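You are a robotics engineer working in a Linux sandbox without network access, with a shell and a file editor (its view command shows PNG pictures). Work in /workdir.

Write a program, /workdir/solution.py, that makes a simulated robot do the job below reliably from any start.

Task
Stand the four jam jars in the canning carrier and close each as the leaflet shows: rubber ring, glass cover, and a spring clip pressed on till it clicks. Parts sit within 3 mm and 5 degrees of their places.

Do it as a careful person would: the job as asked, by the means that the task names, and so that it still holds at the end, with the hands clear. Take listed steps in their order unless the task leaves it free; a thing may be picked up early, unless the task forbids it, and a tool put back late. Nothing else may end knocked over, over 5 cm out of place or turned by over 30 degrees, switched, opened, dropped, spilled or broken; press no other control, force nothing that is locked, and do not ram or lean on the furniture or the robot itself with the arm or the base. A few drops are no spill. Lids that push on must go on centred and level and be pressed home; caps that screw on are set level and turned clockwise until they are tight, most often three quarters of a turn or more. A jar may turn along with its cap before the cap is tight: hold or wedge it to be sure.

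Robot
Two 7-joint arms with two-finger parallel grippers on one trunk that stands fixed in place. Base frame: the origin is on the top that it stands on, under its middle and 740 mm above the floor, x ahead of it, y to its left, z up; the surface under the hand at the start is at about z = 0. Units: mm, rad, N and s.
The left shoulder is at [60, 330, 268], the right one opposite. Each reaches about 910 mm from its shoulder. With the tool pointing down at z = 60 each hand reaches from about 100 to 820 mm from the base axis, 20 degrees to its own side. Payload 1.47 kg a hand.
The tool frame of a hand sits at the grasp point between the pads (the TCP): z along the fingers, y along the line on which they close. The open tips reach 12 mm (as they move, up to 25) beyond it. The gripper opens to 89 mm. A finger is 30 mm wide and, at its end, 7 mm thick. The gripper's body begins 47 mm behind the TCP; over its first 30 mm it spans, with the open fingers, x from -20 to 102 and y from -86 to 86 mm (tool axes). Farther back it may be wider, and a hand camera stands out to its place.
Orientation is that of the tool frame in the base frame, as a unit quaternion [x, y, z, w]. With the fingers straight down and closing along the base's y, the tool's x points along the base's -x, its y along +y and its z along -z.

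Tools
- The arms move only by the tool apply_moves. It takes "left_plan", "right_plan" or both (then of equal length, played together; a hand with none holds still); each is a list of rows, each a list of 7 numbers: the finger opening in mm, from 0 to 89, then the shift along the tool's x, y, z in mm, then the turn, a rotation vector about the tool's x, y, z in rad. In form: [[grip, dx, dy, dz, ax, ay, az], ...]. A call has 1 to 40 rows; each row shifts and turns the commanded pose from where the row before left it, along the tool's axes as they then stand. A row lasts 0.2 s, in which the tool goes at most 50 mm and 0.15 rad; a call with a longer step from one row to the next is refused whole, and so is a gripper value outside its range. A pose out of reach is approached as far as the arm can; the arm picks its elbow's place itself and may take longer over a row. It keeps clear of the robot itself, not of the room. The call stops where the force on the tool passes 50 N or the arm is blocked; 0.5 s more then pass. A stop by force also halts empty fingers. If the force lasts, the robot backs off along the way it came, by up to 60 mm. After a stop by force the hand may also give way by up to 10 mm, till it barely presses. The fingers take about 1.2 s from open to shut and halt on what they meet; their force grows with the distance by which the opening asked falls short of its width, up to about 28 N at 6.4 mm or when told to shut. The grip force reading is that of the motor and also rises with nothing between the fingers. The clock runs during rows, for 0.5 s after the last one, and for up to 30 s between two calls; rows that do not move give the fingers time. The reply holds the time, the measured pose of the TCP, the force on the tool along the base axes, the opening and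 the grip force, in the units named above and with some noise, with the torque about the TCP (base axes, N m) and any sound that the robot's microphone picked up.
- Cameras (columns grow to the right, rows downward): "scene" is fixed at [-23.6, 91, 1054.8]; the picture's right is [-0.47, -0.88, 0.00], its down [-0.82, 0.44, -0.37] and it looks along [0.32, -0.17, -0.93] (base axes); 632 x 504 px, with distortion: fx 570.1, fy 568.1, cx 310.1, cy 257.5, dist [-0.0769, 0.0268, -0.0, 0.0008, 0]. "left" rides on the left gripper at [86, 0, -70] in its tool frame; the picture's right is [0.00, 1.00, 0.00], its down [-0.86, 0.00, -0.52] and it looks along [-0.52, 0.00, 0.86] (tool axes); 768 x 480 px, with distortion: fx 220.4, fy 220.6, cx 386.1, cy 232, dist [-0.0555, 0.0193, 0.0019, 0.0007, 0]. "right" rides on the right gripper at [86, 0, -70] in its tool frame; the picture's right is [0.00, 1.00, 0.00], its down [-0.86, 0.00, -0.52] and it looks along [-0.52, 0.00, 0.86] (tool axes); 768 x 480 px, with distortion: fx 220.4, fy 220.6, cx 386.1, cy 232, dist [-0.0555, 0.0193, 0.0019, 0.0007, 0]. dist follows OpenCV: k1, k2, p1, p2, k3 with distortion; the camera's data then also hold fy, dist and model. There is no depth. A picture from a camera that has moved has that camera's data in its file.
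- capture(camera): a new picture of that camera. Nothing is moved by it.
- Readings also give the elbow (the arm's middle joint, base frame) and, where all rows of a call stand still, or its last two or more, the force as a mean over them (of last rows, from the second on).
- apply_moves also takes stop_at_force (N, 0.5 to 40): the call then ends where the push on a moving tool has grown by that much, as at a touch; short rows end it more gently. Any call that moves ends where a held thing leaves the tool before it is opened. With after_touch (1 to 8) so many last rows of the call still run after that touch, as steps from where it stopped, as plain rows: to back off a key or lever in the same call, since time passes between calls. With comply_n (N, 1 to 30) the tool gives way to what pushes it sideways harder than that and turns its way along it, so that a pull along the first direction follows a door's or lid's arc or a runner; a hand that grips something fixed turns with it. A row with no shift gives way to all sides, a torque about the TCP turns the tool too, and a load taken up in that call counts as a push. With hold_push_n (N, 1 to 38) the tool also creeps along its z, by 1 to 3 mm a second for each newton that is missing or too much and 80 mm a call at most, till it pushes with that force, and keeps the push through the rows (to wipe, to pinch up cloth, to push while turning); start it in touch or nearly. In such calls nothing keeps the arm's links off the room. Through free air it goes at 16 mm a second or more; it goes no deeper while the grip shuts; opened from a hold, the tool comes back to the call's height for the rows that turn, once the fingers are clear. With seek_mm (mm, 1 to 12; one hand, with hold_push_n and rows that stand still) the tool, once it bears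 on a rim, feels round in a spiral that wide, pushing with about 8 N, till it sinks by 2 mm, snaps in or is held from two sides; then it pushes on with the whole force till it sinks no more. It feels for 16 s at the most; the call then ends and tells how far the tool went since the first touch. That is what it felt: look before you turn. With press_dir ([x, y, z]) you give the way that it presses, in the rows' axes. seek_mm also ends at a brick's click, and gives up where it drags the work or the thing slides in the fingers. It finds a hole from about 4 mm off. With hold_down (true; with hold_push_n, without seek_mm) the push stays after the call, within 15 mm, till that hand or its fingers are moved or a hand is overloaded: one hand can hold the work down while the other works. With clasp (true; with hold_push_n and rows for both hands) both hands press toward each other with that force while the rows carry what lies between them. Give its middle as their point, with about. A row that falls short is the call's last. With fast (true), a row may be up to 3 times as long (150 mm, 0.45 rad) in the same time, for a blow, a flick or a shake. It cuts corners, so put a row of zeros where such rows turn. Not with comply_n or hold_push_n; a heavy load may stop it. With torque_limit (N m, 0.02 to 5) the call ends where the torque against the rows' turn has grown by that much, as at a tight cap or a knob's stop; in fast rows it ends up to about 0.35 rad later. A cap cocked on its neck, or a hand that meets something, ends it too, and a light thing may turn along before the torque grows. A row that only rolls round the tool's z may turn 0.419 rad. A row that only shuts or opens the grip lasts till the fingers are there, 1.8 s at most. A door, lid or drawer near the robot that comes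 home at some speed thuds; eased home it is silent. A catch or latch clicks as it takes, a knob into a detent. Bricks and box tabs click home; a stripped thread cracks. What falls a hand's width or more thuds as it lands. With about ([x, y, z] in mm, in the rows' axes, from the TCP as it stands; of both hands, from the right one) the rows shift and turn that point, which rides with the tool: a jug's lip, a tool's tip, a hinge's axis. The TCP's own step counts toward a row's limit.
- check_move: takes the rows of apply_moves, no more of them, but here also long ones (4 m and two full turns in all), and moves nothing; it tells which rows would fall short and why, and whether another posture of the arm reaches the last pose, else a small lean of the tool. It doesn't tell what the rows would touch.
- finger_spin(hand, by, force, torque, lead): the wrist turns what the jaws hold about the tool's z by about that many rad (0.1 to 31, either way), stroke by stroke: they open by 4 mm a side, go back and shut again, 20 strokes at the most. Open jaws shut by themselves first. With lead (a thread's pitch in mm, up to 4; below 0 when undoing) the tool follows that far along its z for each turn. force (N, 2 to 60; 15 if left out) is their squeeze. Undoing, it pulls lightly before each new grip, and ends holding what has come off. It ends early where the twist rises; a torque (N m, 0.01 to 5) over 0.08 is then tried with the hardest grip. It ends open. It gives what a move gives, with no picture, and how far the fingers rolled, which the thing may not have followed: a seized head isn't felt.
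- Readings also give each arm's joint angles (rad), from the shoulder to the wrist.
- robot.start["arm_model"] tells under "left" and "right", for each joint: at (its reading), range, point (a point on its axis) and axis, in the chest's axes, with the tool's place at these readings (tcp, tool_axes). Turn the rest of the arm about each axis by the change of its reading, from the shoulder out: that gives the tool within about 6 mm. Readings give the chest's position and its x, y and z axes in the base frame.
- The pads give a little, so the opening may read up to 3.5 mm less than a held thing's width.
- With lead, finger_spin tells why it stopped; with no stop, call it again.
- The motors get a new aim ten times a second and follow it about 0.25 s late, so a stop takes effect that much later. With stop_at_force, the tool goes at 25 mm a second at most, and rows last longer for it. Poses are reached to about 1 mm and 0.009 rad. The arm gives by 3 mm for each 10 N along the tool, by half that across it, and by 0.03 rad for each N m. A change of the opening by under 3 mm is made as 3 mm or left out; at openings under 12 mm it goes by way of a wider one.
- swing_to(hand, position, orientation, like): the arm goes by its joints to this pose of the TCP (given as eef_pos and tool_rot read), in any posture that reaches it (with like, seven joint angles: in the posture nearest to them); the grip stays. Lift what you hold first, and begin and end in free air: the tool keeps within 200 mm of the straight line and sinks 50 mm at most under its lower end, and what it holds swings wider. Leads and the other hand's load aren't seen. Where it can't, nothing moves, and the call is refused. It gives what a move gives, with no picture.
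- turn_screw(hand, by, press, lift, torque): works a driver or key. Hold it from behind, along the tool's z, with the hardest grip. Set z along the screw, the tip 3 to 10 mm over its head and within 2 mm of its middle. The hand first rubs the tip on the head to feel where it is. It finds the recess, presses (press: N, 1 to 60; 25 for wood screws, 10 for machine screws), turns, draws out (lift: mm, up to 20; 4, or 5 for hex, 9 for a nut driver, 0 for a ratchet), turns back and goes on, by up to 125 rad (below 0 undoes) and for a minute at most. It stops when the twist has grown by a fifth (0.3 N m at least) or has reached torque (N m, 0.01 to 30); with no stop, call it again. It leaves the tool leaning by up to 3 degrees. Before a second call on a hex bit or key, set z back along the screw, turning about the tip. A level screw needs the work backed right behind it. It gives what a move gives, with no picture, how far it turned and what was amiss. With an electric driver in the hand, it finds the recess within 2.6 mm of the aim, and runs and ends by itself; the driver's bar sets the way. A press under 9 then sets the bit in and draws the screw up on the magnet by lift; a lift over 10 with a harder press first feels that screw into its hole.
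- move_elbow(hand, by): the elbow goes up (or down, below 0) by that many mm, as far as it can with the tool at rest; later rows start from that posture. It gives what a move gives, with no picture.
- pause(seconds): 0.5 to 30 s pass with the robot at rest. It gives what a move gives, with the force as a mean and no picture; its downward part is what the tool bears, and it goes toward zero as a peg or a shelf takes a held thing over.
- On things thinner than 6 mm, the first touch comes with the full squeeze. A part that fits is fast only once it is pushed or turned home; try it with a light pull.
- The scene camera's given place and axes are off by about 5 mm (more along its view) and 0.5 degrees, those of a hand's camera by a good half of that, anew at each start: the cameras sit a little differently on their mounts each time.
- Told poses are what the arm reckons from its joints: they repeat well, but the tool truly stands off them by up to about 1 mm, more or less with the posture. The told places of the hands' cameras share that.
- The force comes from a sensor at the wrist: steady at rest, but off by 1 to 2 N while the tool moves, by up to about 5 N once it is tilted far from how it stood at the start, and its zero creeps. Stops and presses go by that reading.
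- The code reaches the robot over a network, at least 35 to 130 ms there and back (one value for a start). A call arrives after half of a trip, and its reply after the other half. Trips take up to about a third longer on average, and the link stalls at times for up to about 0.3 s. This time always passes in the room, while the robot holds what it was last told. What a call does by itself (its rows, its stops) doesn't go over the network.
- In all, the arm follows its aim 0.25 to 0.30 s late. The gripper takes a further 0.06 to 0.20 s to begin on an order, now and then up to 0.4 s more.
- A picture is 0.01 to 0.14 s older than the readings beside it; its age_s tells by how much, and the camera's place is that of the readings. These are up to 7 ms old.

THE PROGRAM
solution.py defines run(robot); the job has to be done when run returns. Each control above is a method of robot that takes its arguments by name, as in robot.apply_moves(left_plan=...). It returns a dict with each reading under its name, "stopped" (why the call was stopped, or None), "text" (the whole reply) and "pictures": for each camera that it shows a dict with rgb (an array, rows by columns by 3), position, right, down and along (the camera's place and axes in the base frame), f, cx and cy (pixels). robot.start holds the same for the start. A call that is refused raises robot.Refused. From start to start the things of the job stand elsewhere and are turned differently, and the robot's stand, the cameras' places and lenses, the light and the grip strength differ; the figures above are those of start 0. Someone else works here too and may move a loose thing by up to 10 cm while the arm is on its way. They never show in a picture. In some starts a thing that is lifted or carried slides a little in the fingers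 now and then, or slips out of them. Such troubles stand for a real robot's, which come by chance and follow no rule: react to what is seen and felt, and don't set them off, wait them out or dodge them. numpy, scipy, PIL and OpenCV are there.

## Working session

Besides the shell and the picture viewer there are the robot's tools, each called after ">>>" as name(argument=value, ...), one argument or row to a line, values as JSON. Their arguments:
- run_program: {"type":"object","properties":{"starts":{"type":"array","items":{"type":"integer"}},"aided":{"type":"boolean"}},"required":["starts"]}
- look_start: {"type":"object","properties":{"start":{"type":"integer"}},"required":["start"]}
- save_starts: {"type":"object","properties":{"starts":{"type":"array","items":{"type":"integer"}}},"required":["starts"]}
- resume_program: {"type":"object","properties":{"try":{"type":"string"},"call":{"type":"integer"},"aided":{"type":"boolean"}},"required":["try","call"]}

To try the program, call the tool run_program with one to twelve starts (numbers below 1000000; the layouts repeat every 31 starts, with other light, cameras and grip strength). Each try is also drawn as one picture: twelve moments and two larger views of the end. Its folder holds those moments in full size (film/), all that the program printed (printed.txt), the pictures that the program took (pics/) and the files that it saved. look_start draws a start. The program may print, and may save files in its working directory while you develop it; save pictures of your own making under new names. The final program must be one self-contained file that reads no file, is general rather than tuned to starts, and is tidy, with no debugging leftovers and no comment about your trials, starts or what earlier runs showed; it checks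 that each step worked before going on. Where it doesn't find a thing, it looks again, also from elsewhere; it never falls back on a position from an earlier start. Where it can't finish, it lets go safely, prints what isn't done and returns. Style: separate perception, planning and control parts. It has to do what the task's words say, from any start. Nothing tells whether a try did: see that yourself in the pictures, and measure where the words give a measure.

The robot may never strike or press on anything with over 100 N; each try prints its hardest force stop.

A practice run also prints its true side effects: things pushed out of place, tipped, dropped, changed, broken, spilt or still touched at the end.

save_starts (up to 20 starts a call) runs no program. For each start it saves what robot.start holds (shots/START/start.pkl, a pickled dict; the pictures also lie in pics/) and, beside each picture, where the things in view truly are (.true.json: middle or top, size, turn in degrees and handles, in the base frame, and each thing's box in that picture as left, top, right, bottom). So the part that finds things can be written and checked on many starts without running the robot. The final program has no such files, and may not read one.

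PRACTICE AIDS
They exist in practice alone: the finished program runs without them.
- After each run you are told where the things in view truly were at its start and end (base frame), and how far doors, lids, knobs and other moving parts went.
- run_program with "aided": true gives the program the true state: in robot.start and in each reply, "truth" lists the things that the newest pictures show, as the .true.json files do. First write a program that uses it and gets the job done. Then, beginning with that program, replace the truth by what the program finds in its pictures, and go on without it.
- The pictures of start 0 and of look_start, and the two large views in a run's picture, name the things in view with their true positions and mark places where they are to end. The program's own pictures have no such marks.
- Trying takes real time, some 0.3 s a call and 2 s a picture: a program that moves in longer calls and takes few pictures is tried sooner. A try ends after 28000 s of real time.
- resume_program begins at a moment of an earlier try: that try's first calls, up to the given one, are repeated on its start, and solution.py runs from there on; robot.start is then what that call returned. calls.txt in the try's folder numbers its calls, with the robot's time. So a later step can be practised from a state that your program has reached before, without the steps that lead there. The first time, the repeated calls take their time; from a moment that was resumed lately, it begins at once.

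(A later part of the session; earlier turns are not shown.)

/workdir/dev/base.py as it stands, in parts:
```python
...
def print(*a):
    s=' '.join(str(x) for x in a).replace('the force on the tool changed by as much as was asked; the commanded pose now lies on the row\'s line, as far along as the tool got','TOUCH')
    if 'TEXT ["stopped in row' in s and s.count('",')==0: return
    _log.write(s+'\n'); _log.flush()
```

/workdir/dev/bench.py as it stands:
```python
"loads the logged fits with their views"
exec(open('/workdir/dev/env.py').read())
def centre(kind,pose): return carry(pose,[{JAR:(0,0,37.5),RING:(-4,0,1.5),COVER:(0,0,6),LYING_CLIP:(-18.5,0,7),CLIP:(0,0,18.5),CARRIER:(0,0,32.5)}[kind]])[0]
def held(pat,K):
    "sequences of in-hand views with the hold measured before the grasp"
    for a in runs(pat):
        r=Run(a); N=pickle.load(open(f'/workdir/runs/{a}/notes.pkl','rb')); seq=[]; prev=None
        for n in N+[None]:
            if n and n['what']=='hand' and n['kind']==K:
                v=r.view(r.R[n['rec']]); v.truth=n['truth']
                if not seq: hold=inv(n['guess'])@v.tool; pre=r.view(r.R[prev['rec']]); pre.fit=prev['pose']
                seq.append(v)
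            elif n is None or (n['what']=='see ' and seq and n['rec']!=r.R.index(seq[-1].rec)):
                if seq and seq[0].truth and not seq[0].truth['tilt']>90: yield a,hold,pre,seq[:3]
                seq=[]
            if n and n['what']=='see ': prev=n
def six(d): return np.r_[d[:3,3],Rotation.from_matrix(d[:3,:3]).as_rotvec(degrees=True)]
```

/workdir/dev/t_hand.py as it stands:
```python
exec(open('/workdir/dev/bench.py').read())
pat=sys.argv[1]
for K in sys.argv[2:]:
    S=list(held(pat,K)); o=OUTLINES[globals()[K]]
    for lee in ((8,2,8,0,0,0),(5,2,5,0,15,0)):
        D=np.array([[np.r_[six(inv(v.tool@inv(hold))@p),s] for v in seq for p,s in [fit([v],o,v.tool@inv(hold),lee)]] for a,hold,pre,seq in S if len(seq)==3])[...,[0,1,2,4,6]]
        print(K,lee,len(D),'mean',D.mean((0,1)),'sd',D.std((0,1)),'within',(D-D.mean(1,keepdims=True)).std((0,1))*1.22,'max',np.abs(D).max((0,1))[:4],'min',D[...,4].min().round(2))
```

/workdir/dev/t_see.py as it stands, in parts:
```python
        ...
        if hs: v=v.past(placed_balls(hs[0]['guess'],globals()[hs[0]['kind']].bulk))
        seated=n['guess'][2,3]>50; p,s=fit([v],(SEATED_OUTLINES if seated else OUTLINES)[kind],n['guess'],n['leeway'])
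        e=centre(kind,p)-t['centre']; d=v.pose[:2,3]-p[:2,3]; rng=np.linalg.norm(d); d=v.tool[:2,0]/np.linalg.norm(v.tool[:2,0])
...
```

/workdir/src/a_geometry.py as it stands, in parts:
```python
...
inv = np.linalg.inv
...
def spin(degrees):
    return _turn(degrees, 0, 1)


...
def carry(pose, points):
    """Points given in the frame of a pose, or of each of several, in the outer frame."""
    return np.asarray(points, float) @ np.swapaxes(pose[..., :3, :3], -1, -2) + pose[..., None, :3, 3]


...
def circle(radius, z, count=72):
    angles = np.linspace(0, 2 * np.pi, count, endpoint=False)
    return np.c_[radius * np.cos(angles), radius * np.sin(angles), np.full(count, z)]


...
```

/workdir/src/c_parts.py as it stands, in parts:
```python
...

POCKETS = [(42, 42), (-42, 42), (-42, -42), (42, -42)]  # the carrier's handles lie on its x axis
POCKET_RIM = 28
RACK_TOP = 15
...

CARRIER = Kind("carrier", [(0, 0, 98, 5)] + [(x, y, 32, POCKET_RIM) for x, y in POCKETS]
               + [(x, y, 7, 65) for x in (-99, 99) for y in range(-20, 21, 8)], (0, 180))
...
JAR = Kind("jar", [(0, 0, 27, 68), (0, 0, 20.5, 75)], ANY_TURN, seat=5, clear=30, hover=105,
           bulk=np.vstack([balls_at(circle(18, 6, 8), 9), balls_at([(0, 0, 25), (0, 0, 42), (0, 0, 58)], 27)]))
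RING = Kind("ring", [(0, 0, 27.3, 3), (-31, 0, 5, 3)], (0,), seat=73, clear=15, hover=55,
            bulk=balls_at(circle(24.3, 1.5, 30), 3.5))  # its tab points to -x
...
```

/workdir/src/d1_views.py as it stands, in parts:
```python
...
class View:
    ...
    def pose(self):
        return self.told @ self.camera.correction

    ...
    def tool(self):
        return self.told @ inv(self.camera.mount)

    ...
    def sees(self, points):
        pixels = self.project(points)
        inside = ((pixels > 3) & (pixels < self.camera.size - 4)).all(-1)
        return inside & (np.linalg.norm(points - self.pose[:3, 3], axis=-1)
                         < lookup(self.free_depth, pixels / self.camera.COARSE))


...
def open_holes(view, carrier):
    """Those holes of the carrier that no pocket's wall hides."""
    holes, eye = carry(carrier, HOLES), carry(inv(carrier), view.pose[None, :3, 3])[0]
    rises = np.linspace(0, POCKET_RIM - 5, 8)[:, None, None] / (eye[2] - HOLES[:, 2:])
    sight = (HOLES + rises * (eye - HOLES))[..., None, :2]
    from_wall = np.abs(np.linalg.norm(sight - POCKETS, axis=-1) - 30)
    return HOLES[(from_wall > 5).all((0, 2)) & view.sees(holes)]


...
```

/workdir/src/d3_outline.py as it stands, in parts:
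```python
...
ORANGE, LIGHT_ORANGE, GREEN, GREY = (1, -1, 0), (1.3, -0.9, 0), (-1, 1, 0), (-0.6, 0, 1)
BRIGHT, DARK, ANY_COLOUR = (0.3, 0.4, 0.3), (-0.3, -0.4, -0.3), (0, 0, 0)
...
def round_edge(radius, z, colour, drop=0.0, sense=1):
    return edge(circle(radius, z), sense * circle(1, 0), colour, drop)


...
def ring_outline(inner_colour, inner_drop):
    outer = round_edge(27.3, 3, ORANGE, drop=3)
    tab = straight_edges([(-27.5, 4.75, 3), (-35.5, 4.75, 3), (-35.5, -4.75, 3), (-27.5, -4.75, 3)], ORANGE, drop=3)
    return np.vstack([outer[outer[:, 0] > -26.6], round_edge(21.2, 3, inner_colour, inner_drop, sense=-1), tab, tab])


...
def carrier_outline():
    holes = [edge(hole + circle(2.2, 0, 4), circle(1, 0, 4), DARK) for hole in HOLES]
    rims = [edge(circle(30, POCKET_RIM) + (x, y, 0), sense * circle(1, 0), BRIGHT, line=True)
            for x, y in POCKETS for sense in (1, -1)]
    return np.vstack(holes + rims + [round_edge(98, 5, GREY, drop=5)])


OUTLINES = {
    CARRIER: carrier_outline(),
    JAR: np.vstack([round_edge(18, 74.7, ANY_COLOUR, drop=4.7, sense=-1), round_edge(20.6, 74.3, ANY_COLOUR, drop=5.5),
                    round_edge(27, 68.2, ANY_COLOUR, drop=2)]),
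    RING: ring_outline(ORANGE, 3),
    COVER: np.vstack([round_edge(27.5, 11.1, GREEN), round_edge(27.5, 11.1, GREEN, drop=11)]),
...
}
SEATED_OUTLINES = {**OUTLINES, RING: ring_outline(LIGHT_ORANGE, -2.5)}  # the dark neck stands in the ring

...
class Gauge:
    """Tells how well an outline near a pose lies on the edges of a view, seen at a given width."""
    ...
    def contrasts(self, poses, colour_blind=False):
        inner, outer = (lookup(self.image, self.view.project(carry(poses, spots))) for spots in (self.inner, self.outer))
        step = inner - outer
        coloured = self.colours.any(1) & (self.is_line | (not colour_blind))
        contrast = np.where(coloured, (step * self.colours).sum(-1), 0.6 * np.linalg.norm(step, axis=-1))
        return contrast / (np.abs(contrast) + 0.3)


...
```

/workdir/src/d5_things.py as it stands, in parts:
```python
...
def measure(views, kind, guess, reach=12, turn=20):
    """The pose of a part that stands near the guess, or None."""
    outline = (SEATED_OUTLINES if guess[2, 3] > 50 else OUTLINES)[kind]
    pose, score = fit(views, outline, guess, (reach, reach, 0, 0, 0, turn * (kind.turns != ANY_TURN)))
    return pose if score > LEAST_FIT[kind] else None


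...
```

View /workdir/runs/015_start3/film.png

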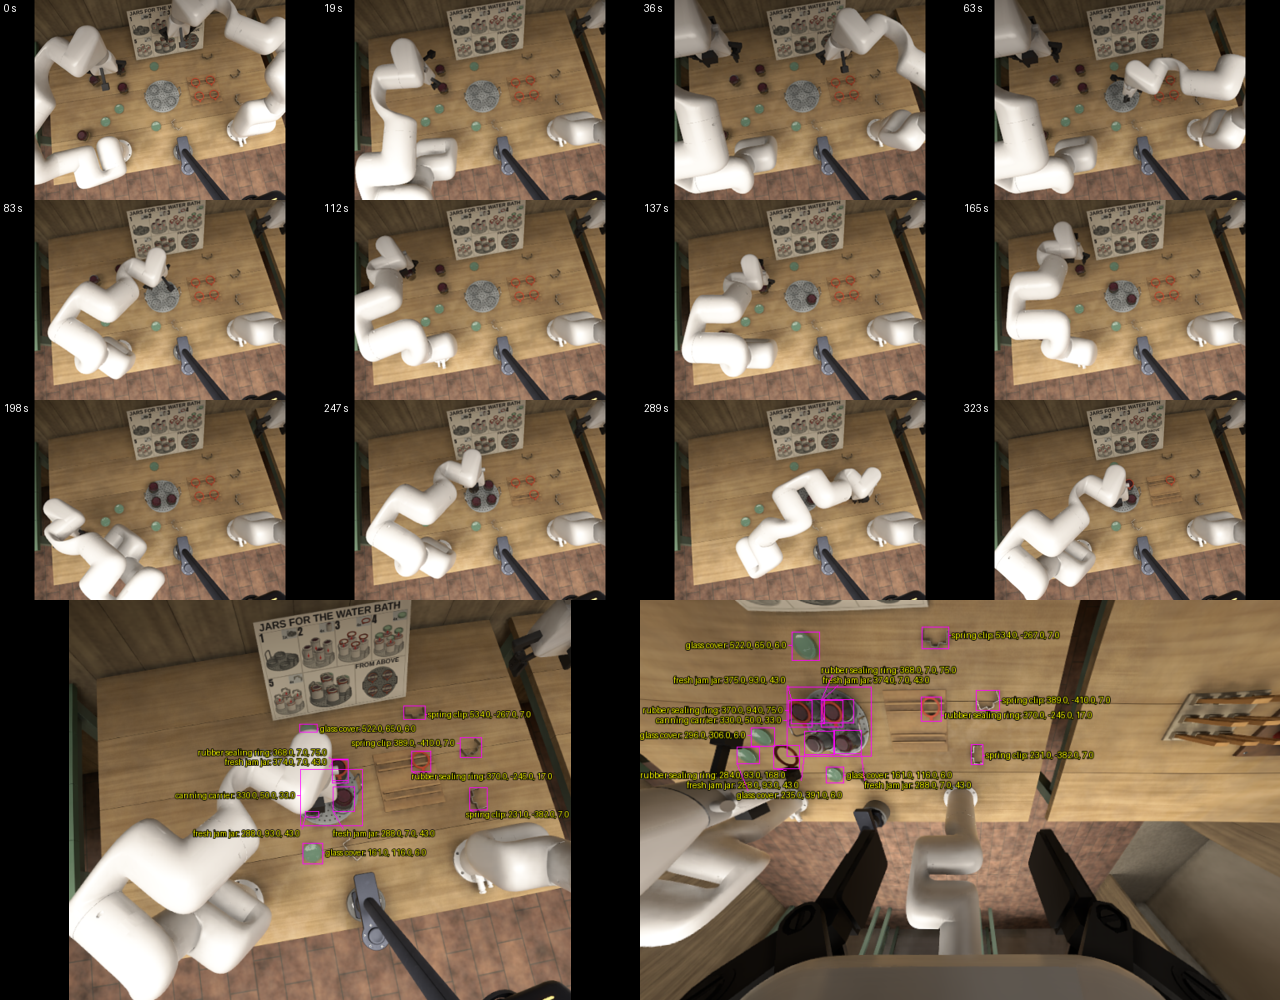

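```bash
cd /workdir && python3 - <<'E'
def sub(path, old, new, count=1):
    s=open(path).read(); assert old in s, (path, old); open(path,'w').write(s.replace(old,new,count))
sub('src/c_parts.py','''POCKETS = [(42, 42), (-42, 42), (-42, -42), (42, -42)]  # the carrier's handles lie on its x axis
POCKET_RIM = 28''','''POCKETS = [(x, y) for x in (42.7, -42.7) for y in (42.7, -42.7)]  # the carrier's handles lie on its x axis
POCKET_RADIUS, POCKET_RIM = 31, 25''')
sub('src/c_parts.py','(x, y, 32, POCKET_RIM)','(x, y, POCKET_RADIUS + 1.5, POCKET_RIM)')
sub('src/d1_views.py','axis=-1) - 30)','axis=-1) - POCKET_RADIUS)')
p='src/d3_outline.py'
sub(p,'circle(30, POCKET_RIM)','circle(POCKET_RADIUS, POCKET_RIM)')
sub(p,'round_edge(98, 5, GREY, drop=5)','round_edge(97.5, 5.8, GREY, drop=5.8)')
sub(p,'''    JAR: np.vstack([round_edge(18, 74.7, ANY_COLOUR, drop=4.7, sense=-1), round_edge(20.6, 74.3, ANY_COLOUR, drop=5.5),
                    round_edge(27, 68.2, ANY_COLOUR, drop=2)]),
''','''    JAR: np.vstack([JAR_TOP, round_edge(27, 68.2, ANY_COLOUR, drop=65.5)]),
''')
sub(p,'''OUTLINES = {
''','''JAR_TOP = np.vstack([round_edge(18, 74.7, ANY_COLOUR, drop=4.7, sense=-1), round_edge(20.6, 74.3, ANY_COLOUR, drop=5.5),
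                     round_edge(27, 68.2, ANY_COLOUR, drop=2)])
OUTLINES = {
''')
sub(p,"SEATED_OUTLINES = {**OUTLINES, RING: ring_outline(LIGHT_ORANGE, -2.5)}  # the dark neck stands in the ring",
"# In the carrier, a pocket hides the foot of a jar, and the jar's dark neck stands in the ring.\nSEATED_OUTLINES = {**OUTLINES, JAR: JAR_TOP, RING: ring_outline(LIGHT_ORANGE, -2.5)}")
sub('src/d5_things.py',"guess[2, 3] > 50 else","abs(guess[2, 3] - kind.seat) < 1 else")
sub('dev/t_see.py',"seated=n['guess'][2,3]>50","seated=abs(n['guess'][2,3]-kind.seat)<1")
E
cat > dev/t_jar.py <<'E'
"tunes the circles of the jar on in-hand and near views with the pose found from above"
exec(open('/workdir/dev/bench.py').read())
from scipy.optimize import minimize
S=list(held('015*','JAR')); VP=[(v,v.tool@inv(hold)) for a,hold,pre,seq in S for v in seq[:2]]
def sc(R,z,near,sense):
    c=[]
    for v,P in VP:
        P=P@spin(np.degrees(np.arctan2(*carry(inv(P),v.pose[None,:3,3])[0][1::-1])))
        o=round_edge(R,z,ANY_COLOUR); o=o[o[:,0]*near>0.1*R]
        g=v.__dict__.setdefault('g',Gauge(v,o,P,0.6)); g.inner=o[:,:3]-0.6*o[:,3:6]; g.outer=o[:,:3]+0.6*o[:,3:6]; g.colours=o[:,6:9]; g.is_line=o[:,10]==0
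        k=v.sees(carry(P,g.outer)); c.append(g.contrasts(P[None])[0][k].mean())
    return np.mean(c)
for near in (1,-1):
    print('near' if near>0 else 'far'); Z=np.arange(60,78,1.); print('    ',' '.join('%3d'%z for z in Z))
    for R in np.arange(16,29,1.): print('%4d'%R,' '.join('%3d'%round(100*sc(R,z,near,1)) for z in Z))
E
python3 dev/t_hand.py '015*' JAR | sed -E 's/ +/ /g'; python3 dev/t_see.py '015*' JAR CARRIER | sed -E 's/ +/ /g'; python3 dev/t_jar.py
```

```text
JAR (8, 2, 8, 0, 0, 0) 16 mean [-0.15 0.01 -0.17 0. 0.54] sd [1.24 0.52 0.64 0. 0.03] within [0.82 0.17 0.45 0. 0.02] max [5.85 0.95 2.75 0. ] min 0.49
JAR (5, 2, 5, 0, 15, 0) 16 mean [-0.11 -0. -0.12 0.06 0.54] sd [0.66 0.52 0.53 0.74 0.03] within [0.23 0.13 0.3 0.72 0.02] max [1.7 1.15 1.45 3.22] min 0.5
('CARRIER', True, True, 80) 16 mean [-0.09 -0.05 0.1 0.35] sd [0.4 0.77 0.32 0.11] max [1.1 1.1 0.7] min 0.2
('CARRIER', True, True, 120) 2 mean [0.46 0.25 0.07 0.26] sd [0.79 0.06 0.14 0. ] max [1.2 0.3 0.2] min 0.26
('CARRIER', True, True, 160) 18 mean [-0.05 0.04 0.08 0.35] sd [0.44 0.7 0.3 0.09] max [1. 1.3 0.6] min 0.21
('JAR', False, False, 40) 16 mean [ 0.35 -0.09 0. 0.53] sd [0.73 0.57 0. 0.02] max [1.6 1.1 0. ] min 0.49
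('JAR', False, False, 80) 16 mean [ 0.3 -0.13 0. 0.51] sd [0.56 0.62 0. 0.03] max [1.2 1.3 0. ] min 0.44
('JAR', False, False, 120) 3 mean [-0.25 0.51 0. 0.56] sd [0.44 0.14 0. 0.02] max [0.8 0.7 0. ] min 0.53
('JAR', False, False, 160) 13 mean [ 0.19 -0.02 0. 0.5 ] sd [0.46 0.68 0. 0.03] max [1. 1.3 0. ] min 0.45
('JAR', True, False, 120) 3 mean [0.2 0.46 0. 0.55] sd [0.29 0.55 0. 0.02] max [0.5 1.1 0. ] min 0.52
('JAR', True, False, 160) 13 mean [-0.11 -0.18 0. 0.48] sd [0.49 0.75 0. 0.03] max [1.1 1.8 0. ] min 0.42
('JAR', True, True, 40) 3 mean [ 0.54 -0.57 0. 0.59] sd [0.54 0.51 0. 0.02] max [1.2 1.3 0. ] min 0.56
('JAR', True, True, 80) 20 mean [0.07 0.04 0. 0.56] sd [0.96 0.75 0. 0.03] max [1.9 1.5 0. ] min 0.5
('JAR', True, True, 120) 17 mean [-0.09 0.06 0. 0.52] sd [0.92 0.72 0. 0.02] max [1.5 1.4 0. ] min 0.47
near
      60  61  62  63  64  65  66  67  68  69  70  71  72  73  74  75  76  77
  16  33  35  35  36  38  42  40  42  40  36  35  36  36  39  35  25  22  22
  17  35  36  38  39  39  40  43  43  43  42  39  37  39  41  45  42  32  27
  18  30  33  35  38  40  41  41  45  45  47  45  43  41  43  44  47  44  37
  19  29  28  31  32  35  39  42  40  44  44  47  46  45  43  45  48  49  46
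  20  27  27  26  29  30  33  37  42  42  45  45  47  46  45  44  47  50  51
  21  32  27  27  25  26  27  29  33  41  44  47  47  48  47  46  45  47  51
  22  37  35  30  27  25  25  26  26  29  36  41  45  47  48  48  48  48  49
  23  40  40  39  34  32  29  28  29  28  29  34  39  42  44  46  45  45  46
  24  45  45  45  44  41  39  34  33  31  30  29  32  35  38  39  42  40  39
  25  45  46  48  49  48  44  42  37  34  31  29  28  31  34  37  37  37  36
  26  42  44  46  48  48  47  43  41  37  34  32  31  30  30  33  35  34  34
  27  36  40  46  47  47  48  49  47  46  43  38  35  32  30  30  32  33  33
  28  33  34  37  44  48  50  49  51  49  46  46  41  37  32  30  29  32  34
far
      60  61  62  63  64  65  66  67  68  69  70  71  72  73  74  75  76  77
  16  15  14  14  13  12  11  10   9   9   9  21  51  45  28  28  26  28  31
  17  16  15  15  14  13  12  11  10   9  18  48  54  29  26  27  26  29  35
  18  17  16  15  15  14  13  12  12  19  42  59  32  26  28  26  30  39  31
  19  17  17  16  16  16  15  15  21  37  59  39  27  26  27  29  36  36  19
  20  18  18  18  18  18  18  23  35  54  48  29  25  29  28  36  41  20  14
  21  19  19  19  19  20  24  33  47  52  34  25  28  32  37  39  23  14  13
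  22  21  21  21  21  25  33  43  53  41  27  28  34  33  36  29  15  13  13
  23  21  22  23  27  35  40  49  48  30  27  33  33  36  33  19  15  14  15
  24  23  25  29  35  38  44  50  36  29  31  36  36  33  25  18  16  17  16
  25  26  30  35  36  40  49  42  30  30  35  36  34  29  20  18  18  17  17
  26  30  34  35  37  45  46  32  28  33  38  32  28  23  18  17  17  17  17
  27  32  33  34  40  46  37  28  30  39  30  27  26  18  16  15  16  16  16
  28  32  32  36  44  40  28  28  35  31  27  25  21  15  14  14  14  14  16
```

```bash
cd /workdir && ls -la . src dev && wc -l src/*.py && cat build.sh && cat src/a_geometry.py src/b_body.py src/c_parts.py
```

```text
.:
total 136
drwxr-xr-x 10 agent agent  4096 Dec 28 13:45 .
drwxr-xr-x 22 root  root   4096 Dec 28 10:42 ..
drwxr-xr-x  2 agent agent  4096 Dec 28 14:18 __pycache__
-rwxr-xr-x  1 agent agent   219 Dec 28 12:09 build.sh
drwxr-xr-x  2 agent agent  4096 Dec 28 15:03 dev
-rwxr-xr-x  1 agent agent   414 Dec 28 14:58 lg
drwxr-xr-x  2 agent agent  4096 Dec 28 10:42 pics
drwxr-xr-x 28 agent agent  4096 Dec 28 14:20 runs
drwxr-xr-x 42 agent agent  4096 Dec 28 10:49 shots
-rw-r--r--  1 agent agent 82542 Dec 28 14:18 solution.py
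drwxr-xr-x  2 agent agent  4096 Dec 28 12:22 src
drwxr-xr-x  3 agent agent  4096 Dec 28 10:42 start0
-rw-r--r--  1 agent agent   716 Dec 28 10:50 truth.py
drwxr-xr-x  2 agent agent  4096 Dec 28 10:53 view

dev:
total 156
drwxr-xr-x  2 agent agent 4096 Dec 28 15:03 .
drwxr-xr-x 10 agent agent 4096 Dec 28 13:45 ..
-rw-r--r--  1 agent agent 6255 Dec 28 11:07 base.py
-rw-r--r--  1 agent agent 1083 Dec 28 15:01 bench.py
-rw-r--r--  1 agent agent  446 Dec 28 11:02 cal0.pkl
-rw-r--r--  1 agent agent 2137 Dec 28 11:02 cal0.py
-rw-r--r--  1 agent agent 3027 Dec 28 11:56 collect.py
-rw-r--r--  1 agent agent  816 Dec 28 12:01 data.py
-rw-r--r--  1 agent agent 2241 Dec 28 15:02 env.py
-rw-r--r--  1 agent agent 1127 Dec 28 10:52 ex1.py
-rw-r--r--  1 agent agent 1441 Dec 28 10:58 ex2.py
-rw-r--r--  1 agent agent 1743 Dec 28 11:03 ex3.py
-rw-r--r--  1 agent agent  894 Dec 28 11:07 ex4.py
-rw-r--r--  1 agent agent  456 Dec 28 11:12 ex5.py
-rw-r--r--  1 agent agent 1116 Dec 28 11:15 ex6.py
-rw-r--r--  1 agent agent 2158 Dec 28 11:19 ex7.py
-rw-r--r--  1 agent agent  729 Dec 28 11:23 ex8.py
-rw-r--r--  1 agent agent  985 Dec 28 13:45 ex9.py
-rw-r--r--  1 agent agent 1362 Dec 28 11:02 geo0.py
-rw-r--r--  1 agent agent 2797 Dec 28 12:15 hooks.py
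-rw-r--r--  1 agent agent  904 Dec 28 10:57 kin0.py
-rw-r--r--  1 agent agent 3595 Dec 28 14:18 live.py
-rw-r--r--  1 agent agent  814 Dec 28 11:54 ov.py
-rw-r--r--  1 agent agent  750 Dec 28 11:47 ov2.py
-rw-r--r--  1 agent agent 1373 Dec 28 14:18 refit.py
-rw-r--r--  1 agent agent 1488 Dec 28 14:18 show.py
-rw-r--r--  1 agent agent 3753 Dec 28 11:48 simplan.py
-rw-r--r--  1 agent agent  863 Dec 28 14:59 slides.py
-rw-r--r--  1 agent agent  857 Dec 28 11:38 spd.py
-rw-r--r--  1 agent agent  573 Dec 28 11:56 t1.py
-rw-r--r--  1 agent agent  770 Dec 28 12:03 t_cal.py
-rw-r--r--  1 agent agent 1173 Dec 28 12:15 t_det.py
-rw-r--r--  1 agent agent 1080 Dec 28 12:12 t_fit.py
-rw-r--r--  1 agent agent  536 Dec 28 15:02 t_hand.py
-rw-r--r--  1 agent agent  946 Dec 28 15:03 t_jar.py
-rw-r--r--  1 agent agent 1256 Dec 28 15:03 t_rim.py
-rw-r--r--  1 agent agent 1252 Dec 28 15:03 t_see.py
-rw-r--r--  1 agent agent 2437 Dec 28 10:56 vw.py

src:
total 104
drwxr-xr-x  2 agent agent  4096 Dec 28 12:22 .
drwxr-xr-x 10 agent agent  4096 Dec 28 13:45 ..
-rw-r--r--  1 agent agent  3474 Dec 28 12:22 a_geometry.py
-rw-r--r--  1 agent agent  6185 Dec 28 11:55 b_body.py
-rw-r--r--  1 agent agent  5489 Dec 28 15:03 c_parts.py
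-rw-r--r--  1 agent agent  8538 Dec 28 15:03 d1_views.py
-rw-r--r--  1 agent agent  4774 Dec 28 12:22 d2_detect.py
-rw-r--r--  1 agent agent  7027 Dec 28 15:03 d3_outline.py
-rw-r--r--  1 agent agent  3741 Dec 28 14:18 d4_room.py
-rw-r--r--  1 agent agent  2909 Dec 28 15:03 d5_things.py
-rw-r--r--  1 agent agent 16477 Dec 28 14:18 e_planning.py
-rw-r--r--  1 agent agent  6195 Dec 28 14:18 f_control.py
-rw-r--r--  1 agent agent 12137 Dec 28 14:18 g_job.py
  113 src/a_geometry.py
  110 src/b_body.py
  105 src/c_parts.py
  184 src/d1_views.py
   97 src/d2_detect.py
  147 src/d3_outline.py
   74 src/d4_room.py
   59 src/d5_things.py
  313 src/e_planning.py
  138 src/f_control.py
  265 src/g_job.py
 1605 total
#!/bin/bash
# usage: build.sh [extra dev files]  -> solution.py
cd /workdir; cat src/[a-z]*_*.py "$@" > solution.py; python3 -m pyflakes solution.py 2>/dev/null | grep -v hooks | head; python3 -m py_compile solution.py
"""Stand four jam jars in the canning carrier and close each with ring, cover and clip.

The file has five parts: geometry, the robot's body, perception, planning and control.
Lengths are in mm; angles are in degrees, except for those of the joints.
"""
import copy
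import heapq
import itertools
from dataclasses import dataclass, replace

import cv2
import numpy as np
from scipy import ndimage
from scipy.optimize import least_squares
from scipy.spatial import ConvexHull, cKDTree
from scipy.spatial.transform import Rotation

# ======================================================================================
# Geometry: poses are 4 x 4 matrices; a part's frame lies in the middle of its underside
# ======================================================================================

inv = np.linalg.inv


def shift(x=0.0, y=0.0, z=0.0):
    pose = np.eye(4)
    pose[:3, 3] = x, y, z
    return pose


def _turn(degrees, i, j):
    c, s = np.cos(np.radians(degrees)), np.sin(np.radians(degrees))
    pose = np.eye(4)
    pose[i, i], pose[i, j], pose[j, i], pose[j, j] = c, -s, s, c
    return pose


def roll(degrees):
    return _turn(degrees, 1, 2)


def pitch(degrees):
    return _turn(degrees, 2, 0)


def spin(degrees):
    return _turn(degrees, 0, 1)


def rigid(position, rotation):
    pose = shift(*position)
    pose[:3, :3] = rotation.as_matrix()
    return pose


def carry(pose, points):
    """Points given in the frame of a pose, or of each of several, in the outer frame."""
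    return np.asarray(points, float) @ np.swapaxes(pose[..., :3, :3], -1, -2) + pose[..., None, :3, 3]


def heading(pose):
    return np.degrees(np.arctan2(pose[1, 0], pose[0, 0]))


def lean(pose):
    return np.degrees(np.arccos(np.clip(pose[..., 2, 2], -1, 1)))


def wrap(degrees, period=360):
    return (degrees + period / 2) % period - period / 2


def apart(a, b):
    """Distance between two poses as seen from above."""
    return float(np.hypot(*(a[:2, 3] - b[:2, 3])))


def circle(radius, z, count=72):
    angles = np.linspace(0, 2 * np.pi, count, endpoint=False)
    return np.c_[radius * np.cos(angles), radius * np.sin(angles), np.full(count, z)]


def along(corners, spacing=1.5):
    """Points spread along a line through the corners, and the line's direction at each."""
    corners = np.array(corners, float)
    points, directions = [], []
    for a, b in zip(corners, corners[1:]):
        count = max(1, round(np.linalg.norm(b - a) / spacing))
        points += [a + (b - a) * (index + 0.5) / count for index in range(count)]
        directions += [(b - a) / np.linalg.norm(b - a)] * count
    return np.array(points), np.array(directions)


def balls_at(centres, radius):
    return np.c_[centres, np.full(len(centres), radius)]


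def placed_balls(poses, balls):
    balls = np.asarray(balls, float)
    centres = carry(poses, balls[:, :3])
    return np.concatenate([centres, np.broadcast_to(balls[:, 3:], centres.shape[:-1] + (1,))], -1)


def ball_gaps(balls, others):
    """For each set of balls, its least distance from the other balls."""
    a, b = balls.astype(np.float32), np.swapaxes(others, -1, -2).astype(np.float32)
    squares = ((a[..., :3] ** 2).sum(-1, keepdims=True) + (b[..., :3, :] ** 2).sum(-2, keepdims=True)
               - 2 * a[..., :3] @ b[..., :3, :])
    return (np.sqrt(np.maximum(squares, 0)) - a[..., 3:] - b[..., 3:, :]).min((1, 2))


DOWNWARD = roll(180)  # fingers straight down, camera on the side of +x


# ======================================================================================
# The robot's body: kinematics and shape
# ======================================================================================

HANDS = ("left", "right")
FINGER_HALF_WIDTH = 15
WRIST_BEHIND = 247
# The camera pole between the arms, as balls (x, y, z, radius): clamp, plate and rod.
POLE = np.array([(x, y, 22, 22) for x, y, _ in circle(29, 0, 10)] + [(0, 0, 55, 40), (-85, 0, 95, 35)]
                + [(x, y, 89, 14) for x in range(-58, 63, 20) for y in (-12, 12)]
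                + [(-5 - 0.22 * min(z - 100, 650), 0, z, 26) for z in range(110, 1000, 30)], float)


def other(hand):
    return HANDS[1 - HANDS.index(hand)]


def tip_reach(opening):
    """How far the fingertips stand beyond the TCP; they swing forward as they shut."""
    return np.sqrt(55 ** 2 - (opening / 2 - 8.9) ** 2) - 29.8


def hand_balls(opening):
    """Balls (x, y, z, radius) in the tool's frame that fill fingers, gripper and camera."""
    finger = [(12, 3.5, 3.5, 3.5), (11, 4.5, 11, 4.5), (10, 5.5, 21, 5.5), (8, 8, 34, 8),
              (3, 16, 48, 13), (0, 25, 62, 16), (0, 27, 78, 17)]
    balls = [(x, side * (opening / 2 + out), tip_reach(opening) - back, radius)
             for side in (-1, 1) for half, out, back, radius in finger for x in sorted({-half, 0, half})]
    body = [(0, -25, -78, 30), (0, 25, -78, 30), (0, -18, -115, 38), (0, 18, -115, 38), (0, 0, -160, 44),
            (0, 0, -200, 48), (0, 0, -245, 52)]
    camera = [(94, -10, -74, 15), (94, 10, -74, 15), (77, -10, -84, 15), (77, 10, -84, 15), (55, 0, -105, 20)]
    return np.array(balls + body + camera)


class Chain:
    """Kinematics of one arm; every method works on many postures at once."""

    def __init__(self, start, hand):
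        model, chest = start["arm_model"][hand], np.array(start["chest position"])
        self.rest, self.limits = np.array(model["at"]), np.array(model["range"])
        self.points = np.array(model["point"]) + chest
        self.axes = np.array(model["axis"]) / np.linalg.norm(model["axis"], axis=1)[:, None]
        self.tool = rigid(model["tcp"] + chest, Rotation.from_matrix(np.transpose(model["tool_axes"])))
        self.shoulder = self.points[0]
        self.sense = np.sign(self.axes[0, 2])

    def forward(self, postures):
        """The tool's poses, and a point on each joint's axis and the axis itself."""
        pose = np.tile(np.eye(4), (len(postures), 1, 1))
        points, axes = [], []
        for joint, (point, axis) in enumerate(zip(self.points, self.axes)):
            points.append(pose[:, :3, :3] @ point + pose[:, :3, 3])
            axes.append(pose[:, :3, :3] @ axis)
            step = np.tile(np.eye(4), (len(postures), 1, 1))
            step[:, :3, :3] = Rotation.from_rotvec(np.outer(postures[:, joint] - self.rest[joint], axis)).as_matrix()
            step[:, :3, 3] = point - step[:, :3, :3] @ point
            pose = pose @ step
        return pose @ self.tool, np.stack(points, 1), np.stack(axes, 1)

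    def seeds(self, poses):
        """Elbow-up postures that point at the poses."""
        wrist = poses[:, :2, 3] - WRIST_BEHIND * poses[:, :2, 2] - self.shoulder[:2]
        postures = np.tile([0, 0.2, 0, 2.0, 0, np.pi - 2.2, 0], (len(poses), 1))
        postures[:, 0] = self.sense * np.arctan2(wrist[:, 1], wrist[:, 0])
        rest = np.swapaxes(self.forward(postures)[0], 1, 2) @ poses
        postures[:, 6] = self.sense * np.arctan2(rest[:, 1, 0] - rest[:, 0, 1], rest[:, 0, 0] + rest[:, 1, 1])
        return postures

    def solve(self, poses, seeds=None):
        """Postures near the seeds that reach the poses, and which of them do so well inside the limits."""
        postures = self.seeds(poses) if seeds is None else seeds.copy()
        mobility = np.array([1, 1, 0.1, 1, 0.6, 1, 1])
        searching = np.arange(len(poses))
        for _ in range(40):
            tool, points, axes = self.forward(postures[searching])
            goal = poses[searching]
            twist = Rotation.from_matrix(goal[:, :3, :3] @ np.swapaxes(tool[:, :3, :3], 1, 2)).as_rotvec()
            error = np.c_[goal[:, :3, 3] - tool[:, :3, 3], 200 * twist]
            jacobian = np.concatenate([np.cross(axes, tool[:, None, :3, 3] - points), 200 * axes], 2)
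            weighted = jacobian * mobility[:, None]
            damped = np.swapaxes(jacobian, 1, 2) @ weighted + 25 * np.eye(6)
            step = (weighted @ np.linalg.solve(damped, error[..., None]))[..., 0]
            postures[searching] += step * 0.4 / np.maximum(np.abs(step).max(1, keepdims=True), 0.4)
            postures[:, 3] = np.clip(postures[:, 3], 0.65, self.limits[3, 1] - 0.07)
            searching = searching[np.abs(error).max(1) > 0.2]
            if not len(searching):
                break
        postures = (postures + np.pi) % (2 * np.pi) - np.pi
        good = ((postures > self.limits[:, 0] + 0.06) & (postures < self.limits[:, 1] - 0.06)).all(1)
        good[searching] = False
        return postures, good

    def link_balls(self, points, axes):
        """Balls that fill the upper arm and the forearm, whose motors sit to one side of the joints."""
        shoulder, bend, elbow, wrist = (points[:, joint] for joint in (0, 2, 3, 4))
        aside = axes * self.sense
        upper, fore = bend - shoulder, wrist - elbow
        centres = ([shoulder + t * upper + out * aside[:, 1] for t, out in ((0, 72), (0.3, 76), (0.45, 15), (0.65, 0))]
                   + [(shoulder + 0.7 * upper + elbow) / 2, elbow, elbow - 58 * aside[:, 3]]
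                   + [wrist - back * aside[:, 4] for back in (0, 60, 120, 180)]
                   + [elbow + 0.25 * fore - 55 * aside[:, 3], wrist - 220 * aside[:, 4] - 15 * aside[:, 3]]
                   + [wrist - back * aside[:, 4] - 45 * aside[:, 5] for back in (0, 70)])
        return np.concatenate([np.stack(centres, 1), np.full((len(points), len(centres), 1), 57)], 2)

    def column_balls(self):
        """Balls that fill the column under the shoulder."""
        x, y, top = self.shoulder
        return np.array([[x, y, z, 54] for z in np.arange(20, top - 40, 20)] + [[x, y, 0, 66], [x, y, top, 62]])


# ======================================================================================
# The parts: sizes, and the ways to hold them
# ======================================================================================

@dataclass(eq=False)
class Kind:
    name: str
    posts: list  # upright cylinders (x, y, radius, top) that fill the part
    turns: tuple  # spins that leave it looking the same
    bulk: np.ndarray = None  # balls (x, y, z, radius) that wrap it while it is carried
    seat: float = 0  # height of its frame when it is in its place
    clear: float = 0  # how far over its place it is still clear of what it goes into or on to
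    hover: float = 0  # how far over it, or over its place, the hand stops to look

    @property
    def top(self):
        return max(post[3] for post in self.posts)


@dataclass(eq=False)
class Thing:
    kind: Kind
    pose: np.ndarray
    cost: float = 0.0  # for a place that a part may be put: the effort left from there
    stack: list = None  # for a place in the carrier: the parts that are there so far

    @property
    def middle(self):
        return carry(self.pose, [(-18 * (self.kind is LYING_CLIP), 0, 0)])[0, :2]


@dataclass(eq=False)
class Grip:
    hold: np.ndarray  # the tool in the part's frame
    width: float
    opening: float
    cost: float

    @property
    def floor(self):
        """The height of the fingers' lowest corner in the part's frame."""
        corners = [(side * FINGER_HALF_WIDTH, 0, tip_reach(self.width)) for side in (-1, 1)]
        return carry(self.hold, corners)[:, 2].min()


POCKETS = [(x, y) for x in (42.7, -42.7) for y in (42.7, -42.7)]  # the carrier's handles lie on its x axis
POCKET_RADIUS, POCKET_RIM = 31, 25
RACK_TOP = 15
ANY_TURN = tuple(range(0, 360, 15))
CLIP_HALF = [(30.5, 0), (27.8, 3.5), (29.2, 6), (29.2, 26.3), (11, 26.3), (8.5, 35.5), (0, 36.5)]
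CLIP_PROFILE = np.array([(0, y, z) for y, z in CLIP_HALF] + [(0, -y, z) for y, z in CLIP_HALF[-2::-1]])
CLIP_LAID = shift(z=7) @ pitch(-90)  # the clip's frame in that of a lying clip, whose hump points to -x

CARRIER = Kind("carrier", [(0, 0, 98, 5)] + [(x, y, POCKET_RADIUS + 1.5, POCKET_RIM) for x, y in POCKETS]
               + [(x, y, 7, 65) for x in (-99, 99) for y in range(-20, 21, 8)], (0, 180))
RACK = Kind("rack", [(x, y, 4, RACK_TOP) for x in (-11, 11) for y in range(-42, 43, 7)]
            + [(x, y, 16, 5) for x in (-30, 0, 30) for y in (-30, 0, 30)], (0,))  # as much as lies under one ring
JAR = Kind("jar", [(0, 0, 27, 68), (0, 0, 20.5, 75)], ANY_TURN, seat=5, clear=30, hover=105,
           bulk=np.vstack([balls_at(circle(18, 6, 8), 9), balls_at([(0, 0, 25), (0, 0, 42), (0, 0, 58)], 27)]))
RING = Kind("ring", [(0, 0, 27.3, 3), (-31, 0, 5, 3)], (0,), seat=73, clear=15, hover=55,
            bulk=balls_at(circle(24.3, 1.5, 30), 3.5))  # its tab points to -x
COVER = Kind("cover", [(0, 0, 27.5, 12)], ANY_TURN, seat=76, clear=12, hover=60,
             bulk=np.vstack([balls_at(circle(21, 6, 12), 8), [(0, 0, 10, 15)]]))
CLIP = Kind("clip", [(0, y, 8, 37 if abs(y) < 10 else 28) for y in (-23, -14, -4, 4, 14, 23)], (0, 180),
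            seat=63, clear=31, hover=75, bulk=balls_at(along(CLIP_PROFILE, 9)[0], 7))  # on its legs, at +y and -y
LYING_CLIP = Kind("clip", [(x, y, 5, 14) for x, y, _ in carry(CLIP_LAID, along(CLIP_PROFILE, 9)[0])], (0,),
                  hover=65, bulk=placed_balls(CLIP_LAID, CLIP.bulk))
STEPS = (JAR, RING, COVER, CLIP)


def make_grip(point, tilt, width, opening, depth=None, floor=None, across=0.0, yaw=0.0, cost=0.0):
    """Pads on both sides of a point, either a given depth past it or down to a given height.

    With a tilt above zero the hand leans away from its camera.
    """
    if depth is None:
        angle = np.radians(tilt)
        depth = (point[2] - floor - FINGER_HALF_WIDTH * abs(np.sin(angle)) - across * np.sin(angle)) / np.cos(angle)
    hold = shift(*point) @ spin(yaw) @ DOWNWARD @ pitch(tilt) @ shift(-across, 0, depth - tip_reach(width))
    return Grip(hold, width, opening, cost)


def low_grip(point, tilt, width, opening, floor, **more):
    """A grip on a flat part, which a leaning finger meets with its lower corner."""
    return make_grip(point, tilt, width, opening, floor=floor, across=np.clip(-tilt / 3, -9, 9), **more)


TILTS = (0, 15, -15, 30, -30, 45)
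GRIPS = {
    JAR: [make_grip((0, 0, 66), tilt, 54, 78, depth=24, cost=abs(tilt) / 8 + 3 * (tilt < 0))
          for tilt in (0, 15, 30, -15, 45)],
    RING: [make_grip((-28.2, 0, 3), tilt, 10, 20, floor=floor, across=FINGER_HALF_WIDTH, cost=cost)
           for tilt, floor, cost in ((-8, -3.5, 0), (0, -3, 1), (-20, -3.5, 3), (10, -7.5, 4), (-32, -3.5, 6), (-8, 0, 7), (-20, 0, 9))],
    COVER: [low_grip((0, 0, 10), tilt, 55, 72, 2.5, cost=abs(tilt) / 6) for tilt in TILTS],
    CLIP: [make_grip((0, 0, 32), 0, 21.6, 32, floor=27.3)],
    LYING_CLIP: sorted([low_grip((-15, 0, 10), tilt, 61, 76, 2, yaw=yaw, cost=abs(tilt) / 10)
                        for tilt in TILTS for yaw in (0, 180)]
                       + [low_grip((-31.7, 0, 10), tilt, 10.5, 26, 2, yaw=yaw, cost=2 + abs(tilt) / 10)
                          for tilt in TILTS for yaw in (90, 270)], key=lambda grip: grip.cost),
}
# Taken by its legs with the hand leaning over its hump, a lying clip can be turned on to its feet.
RAISING_GRIPS = [make_grip((-21, 0, 1.5), tilt, 61, 76, depth=0, across=-FINGER_HALF_WIDTH, cost=cost)
                 for tilt, cost in ((55, 0), (62, 1))]
```

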